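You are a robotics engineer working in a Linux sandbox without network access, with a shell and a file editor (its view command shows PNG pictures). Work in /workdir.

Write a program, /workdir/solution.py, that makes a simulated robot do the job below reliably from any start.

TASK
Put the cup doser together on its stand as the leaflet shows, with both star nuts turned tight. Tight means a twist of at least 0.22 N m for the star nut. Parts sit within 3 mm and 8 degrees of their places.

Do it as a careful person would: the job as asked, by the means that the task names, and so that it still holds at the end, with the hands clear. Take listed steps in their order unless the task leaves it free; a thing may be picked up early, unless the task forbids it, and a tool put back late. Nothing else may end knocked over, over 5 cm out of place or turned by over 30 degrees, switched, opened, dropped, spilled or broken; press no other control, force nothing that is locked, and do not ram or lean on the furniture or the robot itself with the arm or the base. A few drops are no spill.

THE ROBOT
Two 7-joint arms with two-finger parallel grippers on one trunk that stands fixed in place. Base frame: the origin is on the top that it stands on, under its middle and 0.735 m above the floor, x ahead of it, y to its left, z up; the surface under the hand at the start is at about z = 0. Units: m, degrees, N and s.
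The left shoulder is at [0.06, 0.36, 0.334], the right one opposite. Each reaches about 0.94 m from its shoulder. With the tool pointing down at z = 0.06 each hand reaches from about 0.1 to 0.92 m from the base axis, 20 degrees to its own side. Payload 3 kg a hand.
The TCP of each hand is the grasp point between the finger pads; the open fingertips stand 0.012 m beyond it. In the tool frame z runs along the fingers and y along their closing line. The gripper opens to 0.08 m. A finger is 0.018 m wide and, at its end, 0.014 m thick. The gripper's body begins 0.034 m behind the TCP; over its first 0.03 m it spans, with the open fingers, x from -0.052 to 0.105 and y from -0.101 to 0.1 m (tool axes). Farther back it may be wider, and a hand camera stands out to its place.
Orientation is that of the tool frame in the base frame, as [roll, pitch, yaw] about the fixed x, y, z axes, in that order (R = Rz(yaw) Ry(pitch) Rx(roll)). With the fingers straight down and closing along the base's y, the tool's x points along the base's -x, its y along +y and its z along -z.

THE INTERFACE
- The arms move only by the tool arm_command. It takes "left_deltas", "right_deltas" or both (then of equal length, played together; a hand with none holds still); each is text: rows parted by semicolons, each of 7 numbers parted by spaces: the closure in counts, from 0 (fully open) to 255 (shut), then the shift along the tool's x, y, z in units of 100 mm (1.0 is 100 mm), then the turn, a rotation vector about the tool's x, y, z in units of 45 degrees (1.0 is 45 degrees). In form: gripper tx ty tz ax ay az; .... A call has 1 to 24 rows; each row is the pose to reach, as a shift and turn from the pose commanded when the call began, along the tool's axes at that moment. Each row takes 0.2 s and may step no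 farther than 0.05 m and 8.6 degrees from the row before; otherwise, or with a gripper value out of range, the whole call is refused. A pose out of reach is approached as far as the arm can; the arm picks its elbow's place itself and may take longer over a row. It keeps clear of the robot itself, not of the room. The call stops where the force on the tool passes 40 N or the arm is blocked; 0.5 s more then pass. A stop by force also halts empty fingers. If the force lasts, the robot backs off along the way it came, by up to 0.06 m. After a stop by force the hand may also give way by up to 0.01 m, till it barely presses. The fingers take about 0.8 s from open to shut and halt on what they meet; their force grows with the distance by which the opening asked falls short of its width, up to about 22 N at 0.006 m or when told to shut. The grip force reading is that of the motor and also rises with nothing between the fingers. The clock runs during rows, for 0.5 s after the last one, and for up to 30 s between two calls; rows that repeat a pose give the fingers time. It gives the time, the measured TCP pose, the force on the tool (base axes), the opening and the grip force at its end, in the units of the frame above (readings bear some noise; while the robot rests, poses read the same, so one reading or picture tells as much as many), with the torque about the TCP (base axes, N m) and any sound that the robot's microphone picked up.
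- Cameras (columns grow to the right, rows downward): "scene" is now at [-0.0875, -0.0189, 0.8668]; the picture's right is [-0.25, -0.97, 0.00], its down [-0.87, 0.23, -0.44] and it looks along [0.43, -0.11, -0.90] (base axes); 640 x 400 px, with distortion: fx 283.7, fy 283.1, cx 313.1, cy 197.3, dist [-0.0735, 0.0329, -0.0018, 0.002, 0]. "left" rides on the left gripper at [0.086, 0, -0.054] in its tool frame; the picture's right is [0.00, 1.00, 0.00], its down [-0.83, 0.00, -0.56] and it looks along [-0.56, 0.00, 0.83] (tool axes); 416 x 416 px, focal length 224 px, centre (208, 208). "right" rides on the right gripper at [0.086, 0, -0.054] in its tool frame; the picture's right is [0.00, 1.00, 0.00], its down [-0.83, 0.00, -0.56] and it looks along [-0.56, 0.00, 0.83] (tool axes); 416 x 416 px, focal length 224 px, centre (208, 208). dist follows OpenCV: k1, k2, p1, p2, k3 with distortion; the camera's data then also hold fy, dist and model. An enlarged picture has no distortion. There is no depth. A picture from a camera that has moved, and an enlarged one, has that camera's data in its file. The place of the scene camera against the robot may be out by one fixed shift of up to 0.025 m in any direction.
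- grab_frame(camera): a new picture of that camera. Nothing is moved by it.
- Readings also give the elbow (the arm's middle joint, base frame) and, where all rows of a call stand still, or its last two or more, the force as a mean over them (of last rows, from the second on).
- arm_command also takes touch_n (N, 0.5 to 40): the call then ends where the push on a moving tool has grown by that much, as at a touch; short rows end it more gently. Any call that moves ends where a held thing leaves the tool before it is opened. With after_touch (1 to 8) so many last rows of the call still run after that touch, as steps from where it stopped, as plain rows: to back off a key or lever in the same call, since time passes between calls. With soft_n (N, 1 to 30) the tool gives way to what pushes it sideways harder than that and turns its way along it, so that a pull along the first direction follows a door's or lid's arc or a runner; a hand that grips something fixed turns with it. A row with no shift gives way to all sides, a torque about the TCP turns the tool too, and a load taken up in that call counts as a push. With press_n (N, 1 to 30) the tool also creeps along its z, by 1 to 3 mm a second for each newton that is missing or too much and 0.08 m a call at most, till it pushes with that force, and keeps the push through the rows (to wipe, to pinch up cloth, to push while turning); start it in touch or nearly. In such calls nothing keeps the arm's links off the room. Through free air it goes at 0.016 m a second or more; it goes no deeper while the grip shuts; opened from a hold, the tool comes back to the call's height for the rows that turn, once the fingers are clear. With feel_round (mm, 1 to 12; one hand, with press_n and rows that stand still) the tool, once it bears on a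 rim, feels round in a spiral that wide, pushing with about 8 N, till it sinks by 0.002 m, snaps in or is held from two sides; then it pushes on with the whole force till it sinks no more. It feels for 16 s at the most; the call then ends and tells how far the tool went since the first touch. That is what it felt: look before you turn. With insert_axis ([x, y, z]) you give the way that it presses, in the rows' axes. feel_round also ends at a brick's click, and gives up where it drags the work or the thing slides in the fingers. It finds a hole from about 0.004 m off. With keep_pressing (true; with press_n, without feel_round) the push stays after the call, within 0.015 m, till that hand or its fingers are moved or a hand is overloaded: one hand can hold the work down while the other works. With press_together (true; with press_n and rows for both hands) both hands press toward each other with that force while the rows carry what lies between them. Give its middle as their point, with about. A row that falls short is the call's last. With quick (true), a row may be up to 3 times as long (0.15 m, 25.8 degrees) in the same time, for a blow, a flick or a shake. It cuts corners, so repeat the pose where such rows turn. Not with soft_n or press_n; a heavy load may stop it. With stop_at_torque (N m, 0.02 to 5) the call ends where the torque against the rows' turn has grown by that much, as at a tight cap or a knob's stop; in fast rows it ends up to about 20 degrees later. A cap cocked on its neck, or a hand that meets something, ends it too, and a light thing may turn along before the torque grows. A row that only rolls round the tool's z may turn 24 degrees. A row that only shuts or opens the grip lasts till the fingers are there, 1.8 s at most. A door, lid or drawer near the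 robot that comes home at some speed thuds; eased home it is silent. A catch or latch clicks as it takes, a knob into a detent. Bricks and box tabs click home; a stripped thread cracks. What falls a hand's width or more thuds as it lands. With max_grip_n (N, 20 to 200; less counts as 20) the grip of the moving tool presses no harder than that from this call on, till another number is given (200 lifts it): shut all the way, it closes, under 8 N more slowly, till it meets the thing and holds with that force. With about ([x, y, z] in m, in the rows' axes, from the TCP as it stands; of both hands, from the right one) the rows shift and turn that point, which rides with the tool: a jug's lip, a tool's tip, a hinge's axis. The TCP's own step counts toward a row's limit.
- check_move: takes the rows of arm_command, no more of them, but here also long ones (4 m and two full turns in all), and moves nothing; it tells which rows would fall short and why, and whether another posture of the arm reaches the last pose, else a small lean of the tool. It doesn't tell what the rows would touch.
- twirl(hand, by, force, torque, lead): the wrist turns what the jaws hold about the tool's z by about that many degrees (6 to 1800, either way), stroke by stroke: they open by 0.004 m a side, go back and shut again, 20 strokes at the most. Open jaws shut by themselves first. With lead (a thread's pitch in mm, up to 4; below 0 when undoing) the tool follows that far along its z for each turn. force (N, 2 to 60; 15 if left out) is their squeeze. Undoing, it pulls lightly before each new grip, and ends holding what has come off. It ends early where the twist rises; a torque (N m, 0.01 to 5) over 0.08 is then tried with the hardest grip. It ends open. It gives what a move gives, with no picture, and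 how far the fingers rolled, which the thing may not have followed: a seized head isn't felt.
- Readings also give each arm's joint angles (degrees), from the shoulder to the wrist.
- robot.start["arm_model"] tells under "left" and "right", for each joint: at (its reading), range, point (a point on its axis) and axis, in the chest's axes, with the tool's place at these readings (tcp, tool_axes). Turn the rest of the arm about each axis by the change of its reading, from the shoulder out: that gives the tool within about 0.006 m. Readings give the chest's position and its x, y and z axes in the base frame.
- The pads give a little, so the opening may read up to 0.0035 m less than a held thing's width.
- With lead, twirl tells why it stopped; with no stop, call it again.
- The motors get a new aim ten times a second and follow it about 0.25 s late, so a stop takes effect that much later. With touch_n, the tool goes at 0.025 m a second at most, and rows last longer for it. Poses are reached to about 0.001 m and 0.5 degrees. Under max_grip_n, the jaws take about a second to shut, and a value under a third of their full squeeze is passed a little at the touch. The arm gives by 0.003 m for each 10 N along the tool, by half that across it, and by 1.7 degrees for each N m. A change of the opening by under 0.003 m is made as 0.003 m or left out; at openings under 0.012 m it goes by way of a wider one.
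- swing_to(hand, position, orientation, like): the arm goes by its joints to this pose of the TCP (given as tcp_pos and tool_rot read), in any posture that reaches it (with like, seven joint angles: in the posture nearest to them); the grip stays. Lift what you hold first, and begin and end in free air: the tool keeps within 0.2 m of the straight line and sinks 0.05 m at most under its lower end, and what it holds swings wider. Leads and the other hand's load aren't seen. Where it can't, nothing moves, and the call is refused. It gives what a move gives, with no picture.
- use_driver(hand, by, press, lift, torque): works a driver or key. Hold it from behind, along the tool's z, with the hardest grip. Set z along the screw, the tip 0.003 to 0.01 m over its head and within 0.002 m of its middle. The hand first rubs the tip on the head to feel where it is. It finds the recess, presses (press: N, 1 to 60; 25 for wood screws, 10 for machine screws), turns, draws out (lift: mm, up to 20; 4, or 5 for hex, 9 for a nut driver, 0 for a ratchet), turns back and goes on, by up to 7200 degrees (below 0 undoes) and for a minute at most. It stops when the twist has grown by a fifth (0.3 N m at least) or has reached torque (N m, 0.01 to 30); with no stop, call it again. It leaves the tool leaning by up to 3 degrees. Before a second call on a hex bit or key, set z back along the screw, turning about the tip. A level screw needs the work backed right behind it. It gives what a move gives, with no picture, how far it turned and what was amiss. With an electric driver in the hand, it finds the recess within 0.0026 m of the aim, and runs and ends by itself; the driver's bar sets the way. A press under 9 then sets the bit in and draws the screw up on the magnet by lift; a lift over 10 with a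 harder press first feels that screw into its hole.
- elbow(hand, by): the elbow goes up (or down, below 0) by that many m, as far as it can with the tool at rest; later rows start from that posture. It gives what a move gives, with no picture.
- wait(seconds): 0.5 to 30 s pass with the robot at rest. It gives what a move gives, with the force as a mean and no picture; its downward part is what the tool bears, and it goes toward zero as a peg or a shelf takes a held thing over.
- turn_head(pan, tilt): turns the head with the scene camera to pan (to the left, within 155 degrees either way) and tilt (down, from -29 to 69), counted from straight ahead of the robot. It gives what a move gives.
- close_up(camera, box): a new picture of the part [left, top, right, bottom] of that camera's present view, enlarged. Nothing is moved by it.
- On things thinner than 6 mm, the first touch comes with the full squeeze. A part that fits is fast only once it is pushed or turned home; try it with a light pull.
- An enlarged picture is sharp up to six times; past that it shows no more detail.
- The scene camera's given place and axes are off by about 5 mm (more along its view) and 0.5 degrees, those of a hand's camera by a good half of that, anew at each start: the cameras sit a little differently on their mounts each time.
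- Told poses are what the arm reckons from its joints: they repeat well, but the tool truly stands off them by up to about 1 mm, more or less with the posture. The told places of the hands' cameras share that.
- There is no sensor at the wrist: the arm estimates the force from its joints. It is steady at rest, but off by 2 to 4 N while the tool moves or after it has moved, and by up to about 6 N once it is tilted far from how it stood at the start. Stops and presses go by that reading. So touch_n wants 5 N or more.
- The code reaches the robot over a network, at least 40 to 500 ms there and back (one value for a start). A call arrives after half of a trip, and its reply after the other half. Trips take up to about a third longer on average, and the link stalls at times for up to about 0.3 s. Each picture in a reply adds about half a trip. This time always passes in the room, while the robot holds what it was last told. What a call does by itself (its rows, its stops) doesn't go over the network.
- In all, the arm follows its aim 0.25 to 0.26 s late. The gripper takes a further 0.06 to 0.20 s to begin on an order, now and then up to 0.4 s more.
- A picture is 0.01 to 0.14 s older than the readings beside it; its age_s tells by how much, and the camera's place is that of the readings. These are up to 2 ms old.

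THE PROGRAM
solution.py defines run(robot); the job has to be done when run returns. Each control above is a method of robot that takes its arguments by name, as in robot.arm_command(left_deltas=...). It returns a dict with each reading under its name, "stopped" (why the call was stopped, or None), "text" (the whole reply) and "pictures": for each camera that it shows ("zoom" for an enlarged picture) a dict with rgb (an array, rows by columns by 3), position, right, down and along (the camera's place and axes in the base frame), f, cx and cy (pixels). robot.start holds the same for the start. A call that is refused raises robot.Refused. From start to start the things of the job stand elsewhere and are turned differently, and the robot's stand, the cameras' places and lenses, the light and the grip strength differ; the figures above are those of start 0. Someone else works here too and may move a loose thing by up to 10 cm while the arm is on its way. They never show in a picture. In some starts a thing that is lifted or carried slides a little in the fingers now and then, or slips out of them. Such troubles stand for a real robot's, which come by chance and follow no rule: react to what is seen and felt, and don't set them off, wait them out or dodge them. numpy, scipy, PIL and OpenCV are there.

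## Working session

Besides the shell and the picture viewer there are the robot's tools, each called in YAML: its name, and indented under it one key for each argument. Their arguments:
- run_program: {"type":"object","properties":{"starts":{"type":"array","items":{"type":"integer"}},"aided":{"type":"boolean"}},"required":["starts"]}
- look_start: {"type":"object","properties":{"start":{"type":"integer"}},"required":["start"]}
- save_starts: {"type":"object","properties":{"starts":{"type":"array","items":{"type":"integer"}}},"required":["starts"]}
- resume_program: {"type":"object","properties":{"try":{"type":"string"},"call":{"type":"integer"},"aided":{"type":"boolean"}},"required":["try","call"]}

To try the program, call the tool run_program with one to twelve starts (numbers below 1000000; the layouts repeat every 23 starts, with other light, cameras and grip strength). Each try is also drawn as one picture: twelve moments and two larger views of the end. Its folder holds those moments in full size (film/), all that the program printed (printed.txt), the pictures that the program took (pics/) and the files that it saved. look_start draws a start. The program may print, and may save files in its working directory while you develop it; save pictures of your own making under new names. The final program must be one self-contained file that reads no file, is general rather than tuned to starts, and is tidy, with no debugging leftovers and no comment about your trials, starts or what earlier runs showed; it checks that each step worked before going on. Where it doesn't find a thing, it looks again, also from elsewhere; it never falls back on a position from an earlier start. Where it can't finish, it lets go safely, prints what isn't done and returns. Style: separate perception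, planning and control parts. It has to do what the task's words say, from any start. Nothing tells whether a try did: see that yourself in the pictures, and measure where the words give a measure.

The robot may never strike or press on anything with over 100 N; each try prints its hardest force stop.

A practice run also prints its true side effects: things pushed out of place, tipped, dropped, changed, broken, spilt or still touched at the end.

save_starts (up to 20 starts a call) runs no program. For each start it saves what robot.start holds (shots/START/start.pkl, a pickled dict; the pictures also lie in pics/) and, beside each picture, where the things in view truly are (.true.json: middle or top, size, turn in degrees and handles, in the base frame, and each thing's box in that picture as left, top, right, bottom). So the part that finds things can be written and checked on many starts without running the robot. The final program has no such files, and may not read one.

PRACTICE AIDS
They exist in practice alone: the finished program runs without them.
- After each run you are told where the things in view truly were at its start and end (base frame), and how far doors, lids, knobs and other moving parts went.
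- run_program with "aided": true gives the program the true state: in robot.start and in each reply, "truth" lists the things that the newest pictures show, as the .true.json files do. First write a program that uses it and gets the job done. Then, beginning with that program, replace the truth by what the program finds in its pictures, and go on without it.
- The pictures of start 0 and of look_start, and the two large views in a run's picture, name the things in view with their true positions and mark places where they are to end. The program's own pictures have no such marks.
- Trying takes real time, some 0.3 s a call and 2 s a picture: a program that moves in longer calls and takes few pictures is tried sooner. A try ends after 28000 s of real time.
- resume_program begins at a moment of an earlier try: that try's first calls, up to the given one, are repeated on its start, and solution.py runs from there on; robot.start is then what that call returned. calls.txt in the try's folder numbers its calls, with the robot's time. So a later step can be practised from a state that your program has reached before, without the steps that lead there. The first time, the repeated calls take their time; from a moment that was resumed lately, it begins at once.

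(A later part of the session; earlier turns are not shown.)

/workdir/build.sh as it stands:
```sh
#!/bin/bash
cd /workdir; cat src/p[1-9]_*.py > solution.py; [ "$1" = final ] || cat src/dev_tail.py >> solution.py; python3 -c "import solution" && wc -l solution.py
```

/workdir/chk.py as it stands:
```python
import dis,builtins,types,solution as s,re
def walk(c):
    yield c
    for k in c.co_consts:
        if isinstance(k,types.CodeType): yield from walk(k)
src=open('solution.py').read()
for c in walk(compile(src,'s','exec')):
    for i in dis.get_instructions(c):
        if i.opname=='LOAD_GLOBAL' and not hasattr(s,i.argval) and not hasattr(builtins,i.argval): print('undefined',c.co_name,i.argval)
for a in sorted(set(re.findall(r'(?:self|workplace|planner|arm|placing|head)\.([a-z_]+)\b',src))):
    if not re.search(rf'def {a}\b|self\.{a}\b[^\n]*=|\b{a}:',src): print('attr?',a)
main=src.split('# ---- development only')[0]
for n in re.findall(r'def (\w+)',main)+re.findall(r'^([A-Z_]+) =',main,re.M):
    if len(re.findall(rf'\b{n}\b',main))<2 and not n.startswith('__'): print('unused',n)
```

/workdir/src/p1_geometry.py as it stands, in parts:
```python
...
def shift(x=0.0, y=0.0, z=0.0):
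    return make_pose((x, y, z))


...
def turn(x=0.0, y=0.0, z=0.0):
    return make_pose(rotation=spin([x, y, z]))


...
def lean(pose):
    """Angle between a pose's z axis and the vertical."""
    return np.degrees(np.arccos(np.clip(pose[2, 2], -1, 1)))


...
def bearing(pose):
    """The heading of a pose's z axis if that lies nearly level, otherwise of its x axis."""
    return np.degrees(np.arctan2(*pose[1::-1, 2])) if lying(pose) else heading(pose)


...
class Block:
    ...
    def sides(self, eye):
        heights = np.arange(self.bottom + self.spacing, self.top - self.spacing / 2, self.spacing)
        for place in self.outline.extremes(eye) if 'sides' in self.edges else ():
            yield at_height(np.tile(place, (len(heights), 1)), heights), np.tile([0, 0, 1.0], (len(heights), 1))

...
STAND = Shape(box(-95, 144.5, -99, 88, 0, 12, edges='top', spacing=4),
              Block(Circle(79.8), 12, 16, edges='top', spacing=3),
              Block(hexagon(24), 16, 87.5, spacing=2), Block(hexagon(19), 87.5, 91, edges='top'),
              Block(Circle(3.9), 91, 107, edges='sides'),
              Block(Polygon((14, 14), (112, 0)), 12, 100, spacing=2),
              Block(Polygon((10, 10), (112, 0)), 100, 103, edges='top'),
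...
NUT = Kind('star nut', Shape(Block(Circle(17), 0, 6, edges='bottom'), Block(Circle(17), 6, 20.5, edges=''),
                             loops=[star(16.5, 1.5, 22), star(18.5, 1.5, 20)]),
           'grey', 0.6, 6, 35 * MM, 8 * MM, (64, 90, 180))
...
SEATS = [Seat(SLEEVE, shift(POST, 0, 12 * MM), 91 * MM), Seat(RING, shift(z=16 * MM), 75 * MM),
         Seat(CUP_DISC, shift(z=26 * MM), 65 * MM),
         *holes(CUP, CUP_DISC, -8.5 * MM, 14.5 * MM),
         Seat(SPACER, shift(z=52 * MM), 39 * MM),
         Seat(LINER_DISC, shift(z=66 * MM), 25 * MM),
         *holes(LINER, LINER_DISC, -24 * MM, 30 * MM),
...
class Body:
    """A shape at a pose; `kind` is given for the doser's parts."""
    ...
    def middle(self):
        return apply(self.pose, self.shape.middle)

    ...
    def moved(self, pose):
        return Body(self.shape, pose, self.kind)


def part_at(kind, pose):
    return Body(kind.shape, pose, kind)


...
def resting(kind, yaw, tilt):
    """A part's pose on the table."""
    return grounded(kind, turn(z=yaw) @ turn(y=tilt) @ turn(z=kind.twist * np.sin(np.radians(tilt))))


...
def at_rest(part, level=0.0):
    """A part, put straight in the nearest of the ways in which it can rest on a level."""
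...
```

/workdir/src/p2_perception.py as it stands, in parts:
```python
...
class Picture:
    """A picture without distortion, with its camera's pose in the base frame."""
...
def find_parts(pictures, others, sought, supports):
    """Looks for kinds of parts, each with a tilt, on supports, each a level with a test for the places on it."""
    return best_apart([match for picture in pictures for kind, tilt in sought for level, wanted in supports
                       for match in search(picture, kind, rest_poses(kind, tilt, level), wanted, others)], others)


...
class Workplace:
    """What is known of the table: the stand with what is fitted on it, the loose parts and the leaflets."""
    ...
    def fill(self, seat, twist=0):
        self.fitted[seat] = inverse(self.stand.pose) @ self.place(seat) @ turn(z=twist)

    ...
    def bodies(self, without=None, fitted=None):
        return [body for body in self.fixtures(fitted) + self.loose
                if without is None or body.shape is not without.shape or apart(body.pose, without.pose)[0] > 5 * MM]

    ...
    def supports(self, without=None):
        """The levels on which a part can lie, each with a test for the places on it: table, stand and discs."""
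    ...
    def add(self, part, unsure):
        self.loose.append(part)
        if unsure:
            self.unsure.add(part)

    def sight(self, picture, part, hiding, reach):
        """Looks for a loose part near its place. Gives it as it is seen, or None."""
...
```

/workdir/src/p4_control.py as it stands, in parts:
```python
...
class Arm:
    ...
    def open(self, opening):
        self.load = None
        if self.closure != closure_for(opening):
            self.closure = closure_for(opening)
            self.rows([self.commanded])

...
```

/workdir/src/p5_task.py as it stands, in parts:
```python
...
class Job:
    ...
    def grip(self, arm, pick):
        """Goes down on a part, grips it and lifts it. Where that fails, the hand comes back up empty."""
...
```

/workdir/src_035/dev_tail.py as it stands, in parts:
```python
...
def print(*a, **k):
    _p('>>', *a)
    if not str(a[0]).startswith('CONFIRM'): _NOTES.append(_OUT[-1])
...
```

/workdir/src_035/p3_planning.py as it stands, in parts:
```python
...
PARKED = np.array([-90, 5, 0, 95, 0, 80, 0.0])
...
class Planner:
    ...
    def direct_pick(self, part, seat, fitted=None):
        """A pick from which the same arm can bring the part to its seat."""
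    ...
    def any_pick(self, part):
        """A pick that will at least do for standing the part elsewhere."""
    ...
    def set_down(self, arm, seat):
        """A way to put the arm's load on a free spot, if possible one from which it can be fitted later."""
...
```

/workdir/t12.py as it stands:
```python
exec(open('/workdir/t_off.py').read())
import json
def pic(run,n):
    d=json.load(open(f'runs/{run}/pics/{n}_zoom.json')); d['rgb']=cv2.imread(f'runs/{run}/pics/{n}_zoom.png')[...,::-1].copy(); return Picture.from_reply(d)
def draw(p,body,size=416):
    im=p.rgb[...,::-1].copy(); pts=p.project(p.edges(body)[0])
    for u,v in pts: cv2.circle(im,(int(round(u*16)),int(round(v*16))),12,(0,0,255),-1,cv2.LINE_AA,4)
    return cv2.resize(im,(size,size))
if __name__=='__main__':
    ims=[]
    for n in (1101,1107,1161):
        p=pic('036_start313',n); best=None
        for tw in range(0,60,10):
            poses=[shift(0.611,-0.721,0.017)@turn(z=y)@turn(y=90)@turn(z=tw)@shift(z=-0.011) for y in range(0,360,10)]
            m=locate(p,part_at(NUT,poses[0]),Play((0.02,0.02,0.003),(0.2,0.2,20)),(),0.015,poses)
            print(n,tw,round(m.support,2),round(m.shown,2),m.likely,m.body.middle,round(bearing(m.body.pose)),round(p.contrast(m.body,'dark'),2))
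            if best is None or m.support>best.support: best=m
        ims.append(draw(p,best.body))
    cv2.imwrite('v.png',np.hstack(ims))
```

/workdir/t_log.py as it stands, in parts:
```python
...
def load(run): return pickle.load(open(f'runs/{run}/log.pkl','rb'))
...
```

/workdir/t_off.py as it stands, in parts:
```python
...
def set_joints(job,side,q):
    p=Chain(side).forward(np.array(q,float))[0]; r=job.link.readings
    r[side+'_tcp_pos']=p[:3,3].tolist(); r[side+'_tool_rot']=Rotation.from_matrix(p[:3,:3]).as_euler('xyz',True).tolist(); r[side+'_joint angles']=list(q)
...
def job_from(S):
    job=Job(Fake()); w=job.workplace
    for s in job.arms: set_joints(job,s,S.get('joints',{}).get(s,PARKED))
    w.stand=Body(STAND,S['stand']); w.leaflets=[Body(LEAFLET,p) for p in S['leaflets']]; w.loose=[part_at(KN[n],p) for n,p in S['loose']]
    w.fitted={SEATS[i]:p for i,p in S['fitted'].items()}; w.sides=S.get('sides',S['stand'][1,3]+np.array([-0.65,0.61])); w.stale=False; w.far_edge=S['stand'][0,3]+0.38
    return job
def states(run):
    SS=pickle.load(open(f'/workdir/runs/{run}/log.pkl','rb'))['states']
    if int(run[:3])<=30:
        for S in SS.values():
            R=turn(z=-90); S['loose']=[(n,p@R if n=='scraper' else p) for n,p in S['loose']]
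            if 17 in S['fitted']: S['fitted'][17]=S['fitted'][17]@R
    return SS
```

```bash
cd /workdir && cat > t15.py <<'E'
exec(open('/workdir/t12.py').read().split("if __name__")[0])
def lp(L,i): d=L['pics'][i]; return Picture(cv2.imdecode(d['jpg'],1),d['pose'],d['focal'],d['centre'])
def desc(b): return f'{b.middle.round(3)} lean {lean(b.pose):.0f} bearing {bearing(b.pose):.0f}' if b else None
w=Workplace(); w.stand=Body(STAND,shift(0.39,-0.19)@turn(z=-90)); w.sides=np.array([-0.84,0.42]); w.far_edge=0.77; w.upset=True
for s in SEATS[:-1]: w.fill(s)
w.leaflets=[]
t=time.process_time()
tiles=[pic('036_start313',n) for n in range(1085,1093)]
ms=find_parts(tiles,w.bodies(),[(NUT,t) for t in (0,*NUT.tumbles)],w.supports())
print([(desc(m.body),round(m.support,2)) for m in ms],round(time.process_time()-t))
b=at_rest([m.body for m in ms if m.body.middle[1]<-0.6][0]); b=b.moved(shift(*np.array([0.612,-0.72])-b.middle[:2])@b.pose); w.add(b,True)
for n in (1101,1107):
    t=time.process_time(); s=w.sight(pic('036_start313',n),b,[],0.015); print(n,desc(s),round(time.process_time()-t,1),b in w.askew); b.pose=s.pose
L=pickle.load(open('runs/035_start305/log.pkl','rb')); w.loose=[]
for i in (242,257,266,278,279):
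    b=part_at(NUT,shift(0.205,0.091)@resting(NUT,70,90)); b=b.moved(shift(*np.array([0.205,0.095])-b.middle[:2])@b.pose); w.add(b,True); print(i,desc(w.sight(lp(L,i),b,[],0.015)),b in w.askew); w.loose=[]
L=pickle.load(open('runs/034_start230/log.pkl','rb'))
for i in (8,20,27,28):
    b=part_at(NUT,shift(z=0.005)@resting(NUT,70,90)); b=b.moved(shift(*np.array([0.419,-0.426])-b.middle[:2])@b.pose); w.add(b,True); print(i,desc(w.sight(lp(L,i),b,[],0.015)),b in w.askew); w.loose=[]
E
python3 t15.py
```

```text
[('[ 0.659 -0.187  0.01 ] lean 0 bearing 18', np.float64(0.61)), ('[ 0.619 -0.741  0.017] lean 90 bearing -135', np.float64(0.59)), ('[ 0.727 -0.078  0.01 ] lean 0 bearing 27', np.float64(0.48)), ('[ 0.617 -0.003  0.017] lean 90 bearing -89', np.float64(0.47)), ('[ 0.711 -0.374  0.01 ] lean 0 bearing 52', np.float64(0.45)), ('[ 0.616 -0.061  0.01 ] lean 0 bearing 15', np.float64(0.44)), ('[ 0.648 -0.003  0.017] lean 90 bearing -88', np.float64(0.43)), ('[ 0.695 -0.003  0.017] lean 89 bearing -87', np.float64(0.42))] 290
1101 [ 0.614 -0.721  0.017] lean 90 bearing -131 1.1 False
1107 [ 0.617 -0.718  0.017] lean 90 bearing -131 1.1 False
242 [0.208 0.101 0.02 ] lean 64 bearing -125 False
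257 [0.209 0.101 0.02 ] lean 64 bearing -125 False
266 [0.209 0.102 0.02 ] lean 64 bearing -124 False
278 [0.208 0.101 0.02 ] lean 64 bearing -125 False
279 [0.208 0.101 0.02 ] lean 64 bearing -123 False
8 [ 0.42  -0.425  0.022] lean 90 bearing -129 False
20 [ 0.42  -0.425  0.022] lean 90 bearing -129 False
27 [ 0.419 -0.425  0.022] lean 90 bearing -129 False
28 [ 0.419 -0.425  0.022] lean 90 bearing -130 False
```

```bash
cd /workdir && cat > t16.py <<'E'
exec(open('/workdir/t_off.py').read())
SS=states('035_start305'); S=[s for s in SS.values() if s['seat']==19][0]
rng=np.random.default_rng(1)
for tilt in (64,90,180):
  for k in range(4):
    job=job_from(S); w=job.workplace; w.loose=[]
    for s in job.arms: set_joints(job,s,PARKED)
    xy=[(0.61,w.sides[0]+0.12),(0.2,0.1),(0.3,0.35),(0.55,0.3)][k]
    part=part_at(NUT,shift(*xy)@resting(NUT,rng.uniform(0,360),tilt)); out=[]; t=time.process_time()
    for n in range(4):
        w.loose=[part]
        if job.planner.direct_pick(part,SEATS[19]): out.append('FIT'); break
        pick=job.planner.any_pick(part)
        if not pick: out.append('NO PICK'); break
        arm=job.arms[pick.way.side]; set_joints(job,arm.side,pick.way.posture); job.link.readings[arm.side+'_width']=pick.grip.width; arm.load=part.moved(pick.held); w.loose=[]
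        way=job.planner.set_down(arm,SEATS[19]); p=arm.load.moved(way.poses[-1]@arm.load.pose); part=at_rest(p); arm.load=None
        out.append(f'tool {180-lean(pick.grip.poses[-1]):.0f} w{pick.grip.width*1000:.0f} -> lean {lean(p.pose):.0f} rest {lean(part.pose):.0f}')
    print(tilt,np.round(xy,2),out,round(time.process_time()-t))
E
python3 t16.py
```

```text
64 [ 0.61 -0.53] ['tool 0 w35 -> lean 9 rest 0', 'FIT'] 2
64 [0.2 0.1] ['tool 32 w35 -> lean 0 rest 0', 'FIT'] 2
64 [0.3  0.35] ['tool 30 w35 -> lean 0 rest 0', 'FIT'] 2
64 [0.55 0.3 ] ['tool 10 w35 -> lean 0 rest 0', 'FIT'] 2
90 [ 0.61 -0.53] ['tool 24 w35 -> lean 9 rest 0', 'FIT'] 2
90 [0.2 0.1] ['tool 30 w35 -> lean 6 rest 0', 'FIT'] 4
90 [0.3  0.35] ['tool 30 w35 -> lean 6 rest 0', 'FIT'] 2
90 [0.55 0.3 ] ['tool 24 w35 -> lean 9 rest 0', 'FIT'] 2
180 [ 0.61 -0.53] ['tool 30 w34 -> lean 96 rest 90', 'tool 0 w35 -> lean 63 rest 64', 'tool 0 w35 -> lean 9 rest 0', 'FIT'] 10
180 [0.2 0.1] ['tool 30 w34 -> lean 96 rest 90', 'tool 17 w35 -> lean 15 rest 0', 'FIT'] 8
180 [0.3  0.35] ['tool 30 w34 -> lean 96 rest 90', 'tool 24 w35 -> lean 9 rest 0', 'FIT'] 12
180 [0.55 0.3 ] ['tool 30 w34 -> lean 96 rest 90', 'tool 0 w35 -> lean 63 rest 64', 'tool 24 w35 -> lean 6 rest 0', 'FIT'] 12
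```

```bash
cd /workdir && ./build.sh && python3 chk.py; awk 'length>120' src/p*.py | wc -l; cp -r src src_037
```

```text
2605 solution.py
0
```

run_program:
  starts: [313,305,306,322,324,325,326,327,328,329,330,331]

```text
start 313: the program ran to its end; ended at 1945 s after 1018 calls; force stops 0; side effects: none; picture: runs/037_start313/film.png
truly, at the start (base frame, m): thrust ring middle [0.171, 0.087, 0.005], turned -146.0 degrees; cup disc middle [0.472, 0.025, 0.013], turned -89.0 degrees; liner disc middle [0.452, -0.448, 0.013], turned -147.0 degrees; dosing cup middle [0.205, -0.146, 0.019], turned 15.0 degrees; cup liner middle [0.296, -0.539, 0.02], turned -23.0 degrees; dosing cup middle [0.348, 0.194, 0.019], turned 176.0 degrees; cup liner middle [0.231, -0.361, 0.02], turned 4.0 degrees; dosing cup middle [0.061, 0.132, 0.019], turned 10.0 degrees; cup liner middle [0.374, -0.648, 0.02], turned -49.0 degrees; dosing cup middle [0.289, 0.038, 0.019], turned -48.0 degrees; cup liner middle [0.221, -0.431, 0.02], turned 92.0 degrees; dosing cup middle [0.564, 0.249, 0.019], turned -136.0 degrees; dosing cup middle [0.415, 0.322, 0.019], turned -112.0 degrees; cup liner middle [0.542, -0.684, 0.02], turned 92.0 degrees; post sleeve middle [0.532, -0.237, 0.036], turned -34.0 degrees; leaf scraper middle [0.539, -0.135, 0.01], turned -82.0 degrees
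truly, at the end (base frame, m): cup disc middle [0.39, -0.19, 0.039], turned -150.0 degrees; liner disc middle [0.39, -0.19, 0.079], turned -90.0 degrees; dosing cup middle [0.343, -0.162, 0.037], turned -43.0 degrees; cup liner middle [0.438, -0.218, 0.062], turned -172.0 degrees; cup liner middle [0.438, -0.162, 0.062], turned 113.0 degrees; dosing cup middle [0.343, -0.218, 0.037], turned -50.0 degrees; cup liner middle [0.391, -0.245, 0.062], turned 11.0 degrees; dosing cup middle [0.391, -0.245, 0.037], turned -103.0 degrees; cup liner middle [0.342, -0.218, 0.062], turned 147.0 degrees; dosing cup middle [0.391, -0.135, 0.037], turned -106.0 degrees; cup liner middle [0.343, -0.162, 0.062], turned 167.0 degrees; dosing cup middle [0.438, -0.162, 0.037], turned -157.0 degrees; cup liner middle [0.391, -0.135, 0.062], turned -103.0 degrees; post sleeve middle [0.391, -0.302, 0.048], turned -65.0 degrees; leaf scraper middle [0.39, -0.271, 0.093], turned -91.0 degrees; star nut middle [0.39, -0.19, 0.103], turned -64.0 degrees
[129] >> Trying again: the thrust ring slipped out of the fingers.
[485] >> Trying again: the cup liner slipped out of the fingers.
[1014] >> The cup doser is assembled. 3 [1018] END real 1962 cpu 171

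start 305: the program ran to its end; ended at 2049 s after 1003 calls; force stops 0; side effects: none; picture: runs/037_start305/film.png
truly, at the start (base frame, m): cup disc middle [0.373, 0.233, 0.013], turned -68.0 degrees; dose spacer middle [0.509, -0.096, 0.007], turned 172.0 degrees; liner disc middle [0.239, -0.431, 0.013], turned -117.0 degrees; dosing cup middle [0.575, 0.355, 0.019], turned -156.0 degrees; cup liner middle [0.395, -0.415, 0.02], turned -2.0 degrees; dosing cup middle [0.227, 0.279, 0.019], turned -100.0 degrees; cup liner middle [0.381, -0.308, 0.02], turned 171.0 degrees; dosing cup middle [0.518, 0.468, 0.019], turned -164.0 degrees; cup liner middle [0.629, -0.301, 0.02], turned -25.0 degrees; dosing cup middle [0.205, 0.381, 0.019], turned 143.0 degrees; cup liner middle [0.528, -0.498, 0.02], turned -153.0 degrees; dosing cup middle [0.487, 0.385, 0.019], turned -47.0 degrees; cup liner middle [0.264, -0.16, 0.02], turned 68.0 degrees; dosing cup middle [0.42, 0.411, 0.019], turned -80.0 degrees; cup liner middle [0.323, -0.267, 0.02], turned 103.0 degrees; post sleeve middle [0.158, -0.088, 0.036], turned -102.0 degrees
truly, at the end (base frame, m): cup disc middle [0.39, 0.01, 0.039], turned -30.0 degrees; liner disc middle [0.39, 0.01, 0.079], turned 150.0 degrees; dosing cup middle [0.39, -0.045, 0.038], turned 9.0 degrees; cup liner middle [0.343, 0.038, 0.062], turned 86.0 degrees; dosing cup middle [0.343, 0.038, 0.037], turned 60.0 degrees; cup liner middle [0.438, 0.038, 0.062], turned 173.0 degrees; dosing cup middle [0.438, 0.038, 0.037], turned -71.0 degrees; cup liner middle [0.343, -0.018, 0.062], turned -11.0 degrees; dosing cup middle [0.343, -0.018, 0.037], turned 158.0 degrees; cup liner middle [0.39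, 0.066, 0.062], turned -90.0 degrees; dosing cup middle [0.439, -0.018, 0.037], turned -3.0 degrees; cup liner middle [0.39, -0.045, 0.062], turned 98.0 degrees; dosing cup middle [0.391, 0.066, 0.037], turned 72.0 degrees; cup liner middle [0.438, -0.018, 0.062], turned 13.0 degrees; post sleeve middle [0.39, -0.102, 0.048], turned -115.0 degrees; leaf scraper middle [0.391, -0.07, 0.093], turned -92.0 degrees
[151] >> Trying again: the thrust ring is no longer where it was.
[541] >> Trying again: the liner disc slipped out of the fingers.
[858] >> Trying again: the scraper slipped out of the fingers.
[997] >> The cup doser is assembled. 4 [1003] END real 1999 cpu 162

start 306: the program ran to its end; ended at 1804 s after 867 calls; force stops 0; side effects: none; picture: runs/037_start306/film.png
truly, at the start (base frame, m): thrust ring middle [0.229, 0.107, 0.005], turned 63.0 degrees; cup disc middle [0.376, 0.368, 0.013], turned -87.0 degrees; dose spacer middle [0.254, -0.163, 0.007], turned -19.0 degrees; liner disc middle [0.404, -0.168, 0.013], turned -91.0 degrees; dosing cup middle [0.178, -0.002, 0.019], turned 168.0 degrees; cup liner middle [0.14, -0.085, 0.02], turned 37.0 degrees; dosing cup middle [0.363, 0.55, 0.019], turned 47.0 degrees; cup liner middle [0.156, -0.252, 0.02], turned 86.0 degrees; dosing cup middle [0.292, 0.572, 0.019], turned 90.0 degrees; cup liner middle [0.213, -0.244, 0.02], turned -174.0 degrees; dosing cup middle [0.704, 0.37, 0.019], turned 36.0 degrees; cup liner middle [0.422, -0.405, 0.02], turned 91.0 degrees; dosing cup middle [0.514, 0.595, 0.019], turned -163.0 degrees; cup liner middle [0.323, -0.304, 0.02], turned 137.0 degrees; dosing cup middle [0.202, 0.413, 0.019], turned -10.0 degrees; cup liner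 middle [0.483, -0.35, 0.02], turned -2.0 degrees
truly, at the end (base frame, m): cup disc middle [0.39, 0.11, 0.039], turned -90.0 degrees; liner disc middle [0.39, 0.11, 0.079], turned -90.0 degrees; cup liner middle [0.438, 0.082, 0.062], turned -67.0 degrees; dosing cup middle [0.391, 0.165, 0.037], turned 180.0 degrees; cup liner middle [0.343, 0.083, 0.062], turned 131.0 degrees; dosing cup middle [0.343, 0.138, 0.037], turned -90.0 degrees; cup liner middle [0.343, 0.138, 0.062], turned 135.0 degrees; dosing cup middle [0.438, 0.082, 0.037], turned 83.0 degrees; cup liner middle [0.391, 0.165, 0.062], turned 148.0 degrees; dosing cup middle [0.439, 0.137, 0.037], turned -90.0 degrees; cup liner middle [0.39, 0.055, 0.062], turned 160.0 degrees; dosing cup middle [0.342, 0.083, 0.037], turned -44.0 degrees; cup liner middle [0.438, 0.138, 0.062], turned 31.0 degrees; post sleeve middle [0.39, -0.003, 0.048], turned -171.0 degrees; leaf scraper middle [0.391, 0.029, 0.093], turned -92.0 degrees; star nut middle [0.39, -0.002, 0.114], turned 51.0 degrees
[861] >> The cup doser is assembled. 1 [867] END real 1837 cpu 144

start 322: the program ran to its end; ended at 1747 s after 975 calls; force stops 0; side effects: none; picture: runs/037_start322/film.png
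truly, at the start (base frame, m): thrust ring middle [0.231, 0.03, 0.005], turned -116.0 degrees; cup disc middle [0.434, 0.091, 0.013], turned -88.0 degrees; dose spacer middle [0.274, -0.558, 0.007], turned 88.0 degrees; liner disc middle [0.417, -0.481, 0.013], turned -91.0 degrees; dosing cup middle [0.399, 0.228, 0.019], turned 143.0 degrees; dosing cup middle [0.122, 0.216, 0.019], turned 88.0 degrees; cup liner middle [0.2, -0.183, 0.02], turned 78.0 degrees; dosing cup middle [0.272, 0.153, 0.019], turned -29.0 degrees; cup liner middle [0.571, -0.486, 0.02], turned -121.0 degrees; dosing cup middle [0.211, -0.058, 0.019], turned 106.0 degrees; cup liner middle [0.464, -0.697, 0.02], turned 78.0 degrees; dosing cup middle [0.593, 0.1, 0.019], turned -73.0 degrees; cup liner middle [0.238, -0.35, 0.02], turned -174.0 degrees; dosing cup middle [0.624, 0.166, 0.019], turned 16.0 degrees; cup liner middle [0.524, -0.35, 0.02], turned -103.0 degrees; post sleeve middle [0.525, -0.218, 0.036], turned 23.0 degrees
truly, at the end (base frame, m): cup disc middle [0.39, -0.19, 0.039], turned -90.0 degrees; liner disc middle [0.39, -0.19, 0.079], turned -30.0 degrees; dosing cup middle [0.437, -0.163, 0.037], turned -95.0 degrees; cup liner middle [0.342, -0.218, 0.062], turned -16.0 degrees; cup liner middle [0.39, -0.135, 0.062], turned 124.0 degrees; cup liner middle [0.438, -0.218, 0.062], turned -133.0 degrees; dosing cup middle [0.39, -0.245, 0.037], turned -19.0 degrees; cup liner middle [0.438, -0.163, 0.062], turned 149.0 degrees; dosing cup middle [0.343, -0.163, 0.037], turned 14.0 degrees; cup liner middle [0.343, -0.163, 0.062], turned 88.0 degrees; dosing cup middle [0.438, -0.218, 0.037], turned 77.0 degrees; cup liner middle [0.39, -0.245, 0.062], turned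 -86.0 degrees; post sleeve middle [0.39, -0.302, 0.048], turned 53.0 degrees; leaf scraper middle [0.391, -0.271, 0.093], turned -92.0 degrees; star nut middle [0.39, -0.19, 0.103], turned -48.0 degrees; star nut middle [0.39, -0.302, 0.114], turned -144.0 degrees
[504] >> Trying again: the right hand cannot go in that way.
[509] >> Trying again: the right hand cannot go in that way.
[515] >> Trying again: the right hand cannot go in that way.
[966] >> The cup doser is assembled. 17 [975] END real 1856 cpu 164

start 324: the program ran to its end; ended at 1552 s after 812 calls; force stops 0; side effects: none; picture: runs/037_start324/film.png
truly, at the start (base frame, m): thrust ring middle [0.298, 0.388, 0.005], turned 120.0 degrees; cup disc middle [0.425, 0.155, 0.013], turned -90.0 degrees; dose spacer middle [0.535, -0.195, 0.007], turned -125.0 degrees; liner disc middle [0.391, -0.316, 0.013], turned -104.0 degrees; dosing cup middle [0.386, 0.329, 0.019], turned -37.0 degrees; cup liner middle [0.451, -0.564, 0.02], turned -121.0 degrees; dosing cup middle [0.216, 0.223, 0.019], turned 153.0 degrees; cup liner middle [0.243, -0.551, 0.02], turned -168.0 degrees; dosing cup middle [0.179, 0.122, 0.019], turned -27.0 degrees; cup liner middle [0.445, -0.469, 0.02], turned 40.0 degrees; dosing cup middle [0.569, 0.207, 0.019], turned -59.0 degrees; cup liner middle [0.233, -0.217, 0.02], turned 103.0 degrees; dosing cup middle [0.275, 0.31, 0.019], turned -85.0 degrees; cup liner middle [0.219, -0.389, 0.02], turned 124.0 degrees; dosing cup middle [0.263, 0.129, 0.019], turned 97.0 degrees; cup liner middle [0.62, -0.521, 0.02], turned -78.0 degrees
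truly, at the end (base frame, m): cup disc middle [0.39, -0.09, 0.039], turned -90.0 degrees; liner disc middle [0.39, -0.09, 0.079], turned -90.0 degrees; dosing cup middle [0.343, -0.063, 0.037], turned 40.0 degrees; cup liner middle [0.438, -0.063, 0.062], turned -62.0 degrees; cup liner middle [0.343, -0.118, 0.062], turned -63.0 degrees; cup liner middle [0.391, -0.145, 0.062], turned 84.0 degrees; dosing cup middle [0.438, -0.118, 0.037], turned -153.0 degrees; cup liner middle [0.39, -0.035, 0.062], turned 125.0 degrees; cup liner middle [0.343, -0.063, 0.062], turned 35.0 degrees; dosing cup middle [0.391, -0.145, 0.037], turned 53.0 degrees; cup liner middle [0.438, -0.118, 0.062], turned -95.0 degrees; post sleeve middle [0.39, -0.203, 0.048], turned -68.0 degrees; leaf scraper middle [0.39, -0.171, 0.093], turned -90.0 degrees; star nut middle [0.39, -0.09, 0.103], turned -168.0 degrees; star nut middle [0.39, -0.202, 0.114], turned -85.0 degrees; tasting cup middle [0.128, 0.9, 0.017], turned -90.0 degrees
[801] >> The cup doser is assembled. 1 [811] END real 1683 cpu 128

start 325: the program ran to its end; ended at 2136 s after 1058 calls; force stops 0; side effects: none; picture: runs/037_start325/film.png
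truly, at the start (base frame, m): thrust ring middle [0.022, 0.219, 0.005], turned 47.0 degrees; cup disc middle [0.351, 0.269, 0.013], turned -76.0 degrees; dose spacer middle [0.003, -0.121, 0.007], turned 58.0 degrees; liner disc middle [0.295, -0.254, 0.013], turned -83.0 degrees; dosing cup middle [0.175, 0.144, 0.019], turned -59.0 degrees; cup liner middle [0.2, -0.091, 0.02], turned 156.0 degrees; dosing cup middle [0.605, 0.446, 0.019], turned 7.0 degrees; cup liner middle [0.375, -0.379, 0.02], turned 167.0 degrees; dosing cup middle [0.292, 0.565, 0.019], turned -37.0 degrees; cup liner middle [0.33, -0.463, 0.02], turned 175.0 degrees; dosing cup middle [0.434, 0.436, 0.019], turned -38.0 degrees; cup liner middle [0.433, -0.371, 0.02], turned -105.0 degrees; dosing cup middle [0.238, 0.5, 0.019], turned 102.0 degrees; cup liner middle [0.505, -0.344, 0.02], turned -78.0 degrees; dosing cup middle [0.332, 0.409, 0.019], turned -171.0 degrees; cup liner middle [0.471, -0.482, 0.02], turned 100.0 degrees
truly, at the end (base frame, m): cup disc middle [0.34, 0.06, 0.039], turned -30.0 degrees; liner disc middle [0.34, 0.06, 0.079], turned -90.0 degrees; cup liner middle [0.341, 0.005, 0.062], turned -173.0 degrees; dosing cup middle [0.387, 0.032, 0.038], turned 41.0 degrees; cup liner middle [0.293, 0.087, 0.062], turned -133.0 degrees; dosing cup middle [0.341, 0.115, 0.037], turned 101.0 degrees; cup liner middle [0.293, 0.033, 0.062], turned 140.0 degrees; dosing cup middle [0.387, 0.087, 0.037], turned 48.0 degrees; cup liner middle [0.34, 0.116, 0.062], turned -41.0 degrees; dosing cup middle [0.293, 0.032, 0.037], turned -43.0 degrees; cup liner middle [0.387, 0.033, 0.062], turned 72.0 degrees; dosing cup middle [0.293, 0.088, 0.037], turned 103.0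 degrees; cup liner middle [0.387, 0.088, 0.062], turned 146.0 degrees; post sleeve middle [0.34, -0.052, 0.048], turned 25.0 degrees; leaf scraper middle [0.341, -0.021, 0.093], turned -91.0 degrees; star nut middle [0.34, 0.06, 0.103], turned -80.0 degrees
[380] >> Trying again: the dosing cup slipped out of the fingers.
[416] >> Trying again: the dosing cup slipped out of the fingers.
[646] >> Trying again: the liner disc slipped out of the fingers.
[1053] >> The cup doser is assembled. 4 [1058] END real 2124 cpu 191

start 326: the program ran to its end; ended at 1694 s after 868 calls; force stops 0; side effects: none; picture: runs/037_start326/film.png
truly, at the start (base frame, m): thrust ring middle [0.219, 0.104, 0.005], turned -69.0 degrees; cup disc middle [0.375, 0.253, 0.013], turned 88.0 degrees; dose spacer middle [0.671, -0.251, 0.007], turned -15.0 degrees; liner disc middle [0.445, -0.286, 0.013], turned -86.0 degrees; dosing cup middle [0.536, 0.391, 0.019], turned -65.0 degrees; cup liner middle [0.218, -0.282, 0.02], turned 117.0 degrees; dosing cup middle [0.243, 0.259, 0.019], turned 107.0 degrees; cup liner middle [0.382, -0.486, 0.02], turned -27.0 degrees; dosing cup middle [0.091, 0.2, 0.019], turned 24.0 degrees; cup liner middle [0.301, -0.179, 0.02], turned 130.0 degrees; dosing cup middle [0.11, 0.029, 0.019], turned 16.0 degrees; cup liner middle [0.174, -0.108, 0.02], turned 80.0 degrees; dosing cup middle [0.42, 0.4, 0.019], turned -135.0 degrees; cup liner middle [0.279, -0.326, 0.02], turned 17.0 degrees; dosing cup middle [0.299, 0.43, 0.019], turned 157.0 degrees; post sleeve middle [0.506, -0.133, 0.036], turned -32.0 degrees
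truly, at the end (base frame, m): cup disc middle [0.39, 0.01, 0.039], turned 90.0 degrees; liner disc middle [0.39, 0.01, 0.079], turned -29.0 degrees; dosing cup middle [0.439, -0.017, 0.037], turned -22.0 degrees; cup liner middle [0.39, 0.064, 0.062], turned 149.0 degrees; dosing cup middle [0.342, 0.037, 0.037], turned -180.0 degrees; cup liner middle [0.391, -0.046, 0.062], turned 33.0 degrees; cup liner middle [0.439, -0.017, 0.062], turned 69.0 degrees; cup liner middle [0.438, 0.038, 0.062], turned 98.0 degrees; dosing cup middle [0.437, 0.038, 0.037], turned -29.0 degrees; cup liner middle [0.343, 0.037, 0.062], turned -137.0 degrees; dosing cup middle [0.343, -0.018, 0.037], turned 61.0 degrees; cup liner middle [0.343, -0.018, 0.062], turned 16.0 degrees; post sleeve middle [0.391, -0.102, 0.048], turned 12.0 degrees; leaf scraper middle [0.391, -0.071, 0.093], turned -91.0 degrees; star nut middle [0.39, -0.102, 0.114], turned 131.0 degrees; star nut middle [0.39, 0.01, 0.103], turned -98.0 degrees
[295] >> Trying again: the right hand cannot go in that way.
[861] >> The cup doser is assembled. 2 [868] END real 1787 cpu 150

start 327: the program ran to its end; ended at 1866 s after 974 calls; force stops 0; side effects: none; picture: runs/037_start327/film.png
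truly, at the start (base frame, m): thrust ring middle [0.271, 0.395, 0.005], turned 13.0 degrees; cup disc middle [0.401, 0.336, 0.013], turned -82.0 degrees; dose spacer middle [0.114, -0.179, 0.007], turned 89.0 degrees; liner disc middle [0.441, -0.192, 0.013], turned 9.0 degrees; dosing cup middle [0.237, 0.088, 0.019], turned -105.0 degrees; cup liner middle [0.305, -0.251, 0.02], turned 125.0 degrees; dosing cup middle [0.19, 0.46, 0.019], turned -84.0 degrees; cup liner middle [0.138, 0.04, 0.02], turned -3.0 degrees; dosing cup middle [0.463, 0.627, 0.019], turned -125.0 degrees; cup liner middle [0.291, -0.314, 0.02], turned 149.0 degrees; dosing cup middle [0.201, 0.537, 0.019], turned -141.0 degrees; cup liner middle [0.182, -0.075, 0.02], turned 144.0 degrees; dosing cup middle [0.481, 0.5, 0.019], turned 86.0 degrees; cup liner middle [0.541, -0.409, 0.02], turned 21.0 degrees; dosing cup middle [0.285, 0.47, 0.019], turned -140.0 degrees; cup liner middle [0.605, -0.326, 0.02], turned -34.0 degrees
truly, at the end (base frame, m): thrust ring middle [0.39, 0.11, 0.021], turned 53.0 degrees; cup disc middle [0.39, 0.11, 0.039], turned -89.0 degrees; liner disc middle [0.39, 0.11, 0.079], turned 31.0 degrees; cup liner middle [0.438, 0.083, 0.062], turned -167.0 degrees; dosing cup middle [0.342, 0.137, 0.037], turned -78.0 degrees; cup liner middle [0.343, 0.081, 0.062], turned -137.0 degrees; dosing cup middle [0.437, 0.139, 0.037], turned -60.0 degrees; cup liner middle [0.437, 0.139, 0.062], turned 166.0 degrees; dosing cup middle [0.389, 0.165, 0.037], turned 160.0 degrees; cup liner middle [0.391, 0.056, 0.062], turned 167.0 degrees; dosing cup middle [0.438, 0.084, 0.037], turned 118.0 degrees; cup liner middle [0.342, 0.137, 0.062], turned 95.0 degrees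; dosing cup middle [0.343, 0.081, 0.037], turned -51.0 degrees; cup liner middle [0.389, 0.165, 0.062], turned 35.0 degrees; post sleeve middle [0.39, -0.002, 0.048], turned -48.0 degrees; leaf scraper middle [0.391, 0.029, 0.093], turned -91.0 degrees
[305] >> Trying again: the dosing cup slipped out of the fingers.
[522] >> Trying again: there is no clear way for the left arm.
[969] >> The cup doser is assembled. 3 [974] END real 2017 cpu 311

start 328: the program ran to its end; ended at 1780 s after 922 calls; force stops 0; side effects: none; picture: runs/037_start328/film.png
truly, at the start (base frame, m): cup disc middle [0.373, 0.233, 0.013], turned -68.0 degrees; dose spacer middle [0.509, -0.096, 0.007], turned 172.0 degrees; liner disc middle [0.239, -0.431, 0.013], turned -117.0 degrees; dosing cup middle [0.575, 0.355, 0.019], turned -156.0 degrees; cup liner middle [0.395, -0.415, 0.02], turned -2.0 degrees; dosing cup middle [0.227, 0.279, 0.019], turned -100.0 degrees; cup liner middle [0.38, -0.308, 0.02], turned 171.0 degrees; dosing cup middle [0.518, 0.468, 0.019], turned -164.0 degrees; cup liner middle [0.629, -0.301, 0.02], turned -25.0 degrees; dosing cup middle [0.205, 0.381, 0.019], turned 143.0 degrees; cup liner middle [0.528, -0.498, 0.02], turned -153.0 degrees; dosing cup middle [0.487, 0.385, 0.019], turned -48.0 degrees; cup liner middle [0.264, -0.16, 0.02], turned 68.0 degrees; dosing cup middle [0.42, 0.411, 0.019], turned -80.0 degrees; cup liner middle [0.323, -0.268, 0.02], turned 103.0 degrees; post sleeve middle [0.158, -0.088, 0.036], turned -102.0 degrees
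truly, at the end (base frame, m): cup disc middle [0.39, 0.01, 0.039], turned -90.0 degrees; liner disc middle [0.39, 0.01, 0.079], turned 90.0 degrees; dosing cup middle [0.39, -0.045, 0.037], turned 12.0 degrees; cup liner middle [0.343, 0.038, 0.062], turned 86.0 degrees; cup liner middle [0.439, 0.038, 0.062], turned 171.0 degrees; dosing cup middle [0.439, 0.037, 0.037], turned -72.0 degrees; cup liner middle [0.343, -0.017, 0.062], turned -11.0 degrees; cup liner middle [0.39, 0.065, 0.062], turned -89.0 degrees; dosing cup middle [0.438, -0.018, 0.037], turned -3.0 degrees; cup liner middle [0.39, -0.046, 0.062], turned 94.0 degrees; dosing cup middle [0.39, 0.065, 0.037], turned 72.0 degrees; cup liner middle [0.438, -0.018, 0.062], turned 119.0 degrees; post sleeve middle [0.39, -0.102, 0.048], turned -118.0 degrees; leaf scraper middle [0.391, -0.071, 0.093], turned -93.0 degrees; star nut middle [0.39, -0.102, 0.114], turned 58.0 degrees; star nut middle [0.39, 0.01, 0.103], turned -133.0 degrees
[916] >> The cup doser is assembled. 1 [921] END real 1797 cpu 138

start 329: the program ran to its end; ended at 800 s after 464 calls; force stops 0; side effects: none; picture: runs/037_start329/film.png
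truly, at the start (base frame, m): thrust ring middle [0.229, 0.107, 0.005], turned 63.0 degrees; cup disc middle [0.376, 0.368, 0.013], turned -87.0 degrees; dose spacer middle [0.254, -0.163, 0.007], turned -19.0 degrees; liner disc middle [0.404, -0.168, 0.013], turned -91.0 degrees; dosing cup middle [0.178, -0.002, 0.019], turned 168.0 degrees; cup liner middle [0.14, -0.085, 0.02], turned 37.0 degrees; dosing cup middle [0.363, 0.55, 0.019], turned 47.0 degrees; cup liner middle [0.156, -0.252, 0.02], turned 86.0 degrees; dosing cup middle [0.292, 0.572, 0.019], turned 90.0 degrees; cup liner middle [0.213, -0.244, 0.02], turned -174.0 degrees; dosing cup middle [0.704, 0.37, 0.019], turned 36.0 degrees; cup liner middle [0.422, -0.405, 0.02], turned 91.0 degrees; dosing cup middle [0.514, 0.595, 0.019], turned -163.0 degrees; cup liner middle [0.323, -0.304, 0.02], turned 137.0 degrees; dosing cup middle [0.202, 0.413, 0.019], turned -10.0 degrees; cup liner middle [0.483, -0.35, 0.02], turned -2.0 degrees
truly, at the end (base frame, m): cup disc middle [0.39, 0.11, 0.039], turned -90.0 degrees; dose spacer middle [0.254, -0.163, 0.007], turned -19.0 degrees; liner disc middle [0.404, -0.168, 0.013], turned -91.0 degrees; dosing cup middle [0.39, 0.054, 0.037], turned 153.0 degrees; cup liner middle [0.14, -0.085, 0.02], turned 37.0 degrees; dosing cup middle [0.39, 0.165, 0.037], turned -14.0 degrees; cup liner middle [0.156, -0.252, 0.02], turned 86.0 degrees; dosing cup middle [0.343, 0.137, 0.037], turned -89.0 degrees; cup liner middle [0.213, -0.244, 0.02], turned -174.0 degrees; dosing cup middle [0.437, 0.082, 0.037], turned 97.0 degrees; cup liner middle [0.422, -0.405, 0.02], turned 91.0 degrees; dosing cup middle [0.437, 0.137, 0.037], turned -88.0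 degrees; cup liner middle [0.323, -0.304, 0.02], turned 137.0 degrees; dosing cup middle [0.332, 0.296, 0.019], turned -19.0 degrees; cup liner middle [0.483, -0.35, 0.02], turned -2.0 degrees; post sleeve middle [0.391, -0.002, 0.048], turned -83.0 degrees
[406] >> Trying again: the right arm cannot get out of the way.
[408] >> Trying again: the right arm cannot get out of the way.
[410] >> Trying again: the right arm cannot get out of the way.
[412] >> Not finished: the right arm cannot get out of the way. Still to be fitted: dosing cup, dose spacer, liner disc, cup liner, cup liner, cup liner, cup liner, cup liner, cup liner, scraper, star nut, star nut. 16 [437] END real 980 cpu 162

start 330: the program ran to its end; ended at 1289 s after 770 calls; force stops 0; side effects: none; picture: runs/037_start330/film.png
truly, at the start (base frame, m): thrust ring middle [0.197, -0.015, 0.005], turned -102.0 degrees; cup disc middle [0.427, 0.187, 0.013], turned -55.0 degrees; dose spacer middle [0.324, -0.519, 0.007], turned 55.0 degrees; liner disc middle [0.393, -0.39, 0.013], turned -87.0 degrees; dosing cup middle [0.128, -0.026, 0.019], turned -72.0 degrees; cup liner middle [0.272, -0.339, 0.02], turned 39.0 degrees; dosing cup middle [0.216, -0.113, 0.019], turned 24.0 degrees; dosing cup middle [0.292, 0.347, 0.019], turned 155.0 degrees; cup liner middle [0.333, -0.251, 0.02], turned 175.0 degrees; dosing cup middle [0.106, 0.069, 0.019], turned 88.0 degrees; cup liner middle [0.594, -0.514, 0.02], turned 72.0 degrees; dosing cup middle [0.49, 0.418, 0.019], turned 13.0 degrees; cup liner middle [0.472, -0.512, 0.02], turned -131.0 degrees; dosing cup middle [0.368, 0.409, 0.019], turned -130.0 degrees; cup liner middle [0.473, -0.634, 0.02], turned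 -45.0 degrees; post sleeve middle [0.656, -0.376, 0.036], turned 76.0 degrees
truly, at the end (base frame, m): cup disc middle [0.39, -0.09, 0.039], turned -89.0 degrees; dose spacer middle [0.324, -0.519, 0.007], turned 55.0 degrees; liner disc middle [0.393, -0.39, 0.013], turned -87.0 degrees; dosing cup middle [0.128, -0.026, 0.019], turned -72.0 degrees; cup liner middle [0.272, -0.339, 0.02], turned 39.0 degrees; dosing cup middle [0.42, 0.09, 0.019], turned 45.0 degrees; dosing cup middle [0.292, 0.347, 0.019], turned 155.0 degrees; cup liner middle [0.333, -0.251, 0.02], turned 175.0 degrees; dosing cup middle [0.391, -0.144, 0.037], turned -31.0 degrees; cup liner middle [0.594, -0.514, 0.02], turned 72.0 degrees; dosing cup middle [0.437, -0.117, 0.037], turned 45.0 degrees; cup liner middle [0.472, -0.512, 0.02], turned -131.0 degrees; dosing cup middle [0.368, 0.409, 0.019], turned -130.0 degrees; cup liner middle [0.473, -0.634, 0.02], turned -45.0 degrees; post sleeve middle [0.39, -0.202, 0.048], turned 98.0 degrees; leaf scraper middle [0.596, 0.235, 0.01], turned -93.0 degrees
[646] >> Trying again: the dosing cup did not go in.
[682] >> Trying again: the dosing cup did not go in.
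[718] >> Trying again: the dosing cup did not go in.
[756] >> Not finished: the dosing cup did not go in. Still to be fitted: dosing cup, dosing cup, dosing cup, dosing cup, dose spacer, liner disc, cup liner, cup liner, cup liner, cup liner, cup liner, cup liner, scraper, star nut, star nut. 14 [770] END real 1773 cpu 87

start 331: the program ran to its end; ended at 1771 s after 767 calls; force stops 0; side effects: none; picture: runs/037_start331/film.png
truly, at the start (base frame, m): thrust ring middle [0.235, -0.188, 0.005], turned -62.0 degrees; cup disc middle [0.433, 0.1, 0.013], turned -18.0 degrees; dose spacer middle [0.225, -0.323, 0.007], turned 34.0 degrees; liner disc middle [0.407, -0.497, 0.013], turned 89.0 degrees; dosing cup middle [0.159, -0.064, 0.019], turned 20.0 degrees; cup liner middle [0.559, -0.514, 0.02], turned -76.0 degrees; dosing cup middle [0.334, -0.042, 0.019], turned 105.0 degrees; dosing cup middle [0.273, -0.011, 0.019], turned -88.0 degrees; cup liner middle [0.555, -0.634, 0.02], turned 145.0 degrees; dosing cup middle [0.441, 0.286, 0.019], turned 161.0 degrees; cup liner middle [0.364, -0.744, 0.02], turned -25.0 degrees; dosing cup middle [0.074, 0.124, 0.019], turned -125.0 degrees; cup liner middle [0.308, -0.65, 0.02], turned 56.0 degrees; dosing cup middle [0.219, 0.104, 0.019], turned 20.0 degrees; cup liner middle [0.399, -0.653, 0.02], turned 84.0 degrees; post sleeve middle [0.532, -0.307, 0.036], turned -140.0 degrees
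truly, at the end (base frame, m): cup disc middle [0.39, -0.19, 0.039], turned -30.0 degrees; liner disc middle [0.39, -0.19, 0.079], turned 150.0 degrees; cup liner middle [0.391, -0.245, 0.062], turned -45.0 degrees; dosing cup middle [0.39, -0.245, 0.037], turned -57.0 degrees; cup liner middle [0.343, -0.217, 0.062], turned -46.0 degrees; dosing cup middle [0.438, -0.217, 0.037], turned 12.0 degrees; cup liner middle [0.438, -0.217, 0.062], turned -80.0 degrees; dosing cup middle [0.391, -0.135, 0.037], turned -19.0 degrees; cup liner middle [0.391, -0.135, 0.062], turned 64.0 degrees; dosing cup middle [0.342, -0.217, 0.037], turned 84.0 degrees; cup liner middle [0.343, -0.163, 0.062], turned 177.0 degrees; dosing cup middle [0.343, -0.163, 0.037], turned 80.0 degrees; cup liner middle [0.438, -0.163, 0.062], turned 159.0 degrees; post sleeve middle [0.39, -0.302, 0.048], turned 148.0 degrees; leaf scraper middle [0.391, -0.271, 0.093], turned -92.0 degrees; star nut middle [0.39, -0.302, 0.114], turned 124.0 degrees
[226] >> Trying again: the dosing cup is no longer where it was.
[630] >> Trying again: the right hand cannot go in that way.
[635] >> Trying again: the right hand cannot go in that way.
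[762] >> The cup doser is assembled. 4 [766] END real 1839 cpu 122
```

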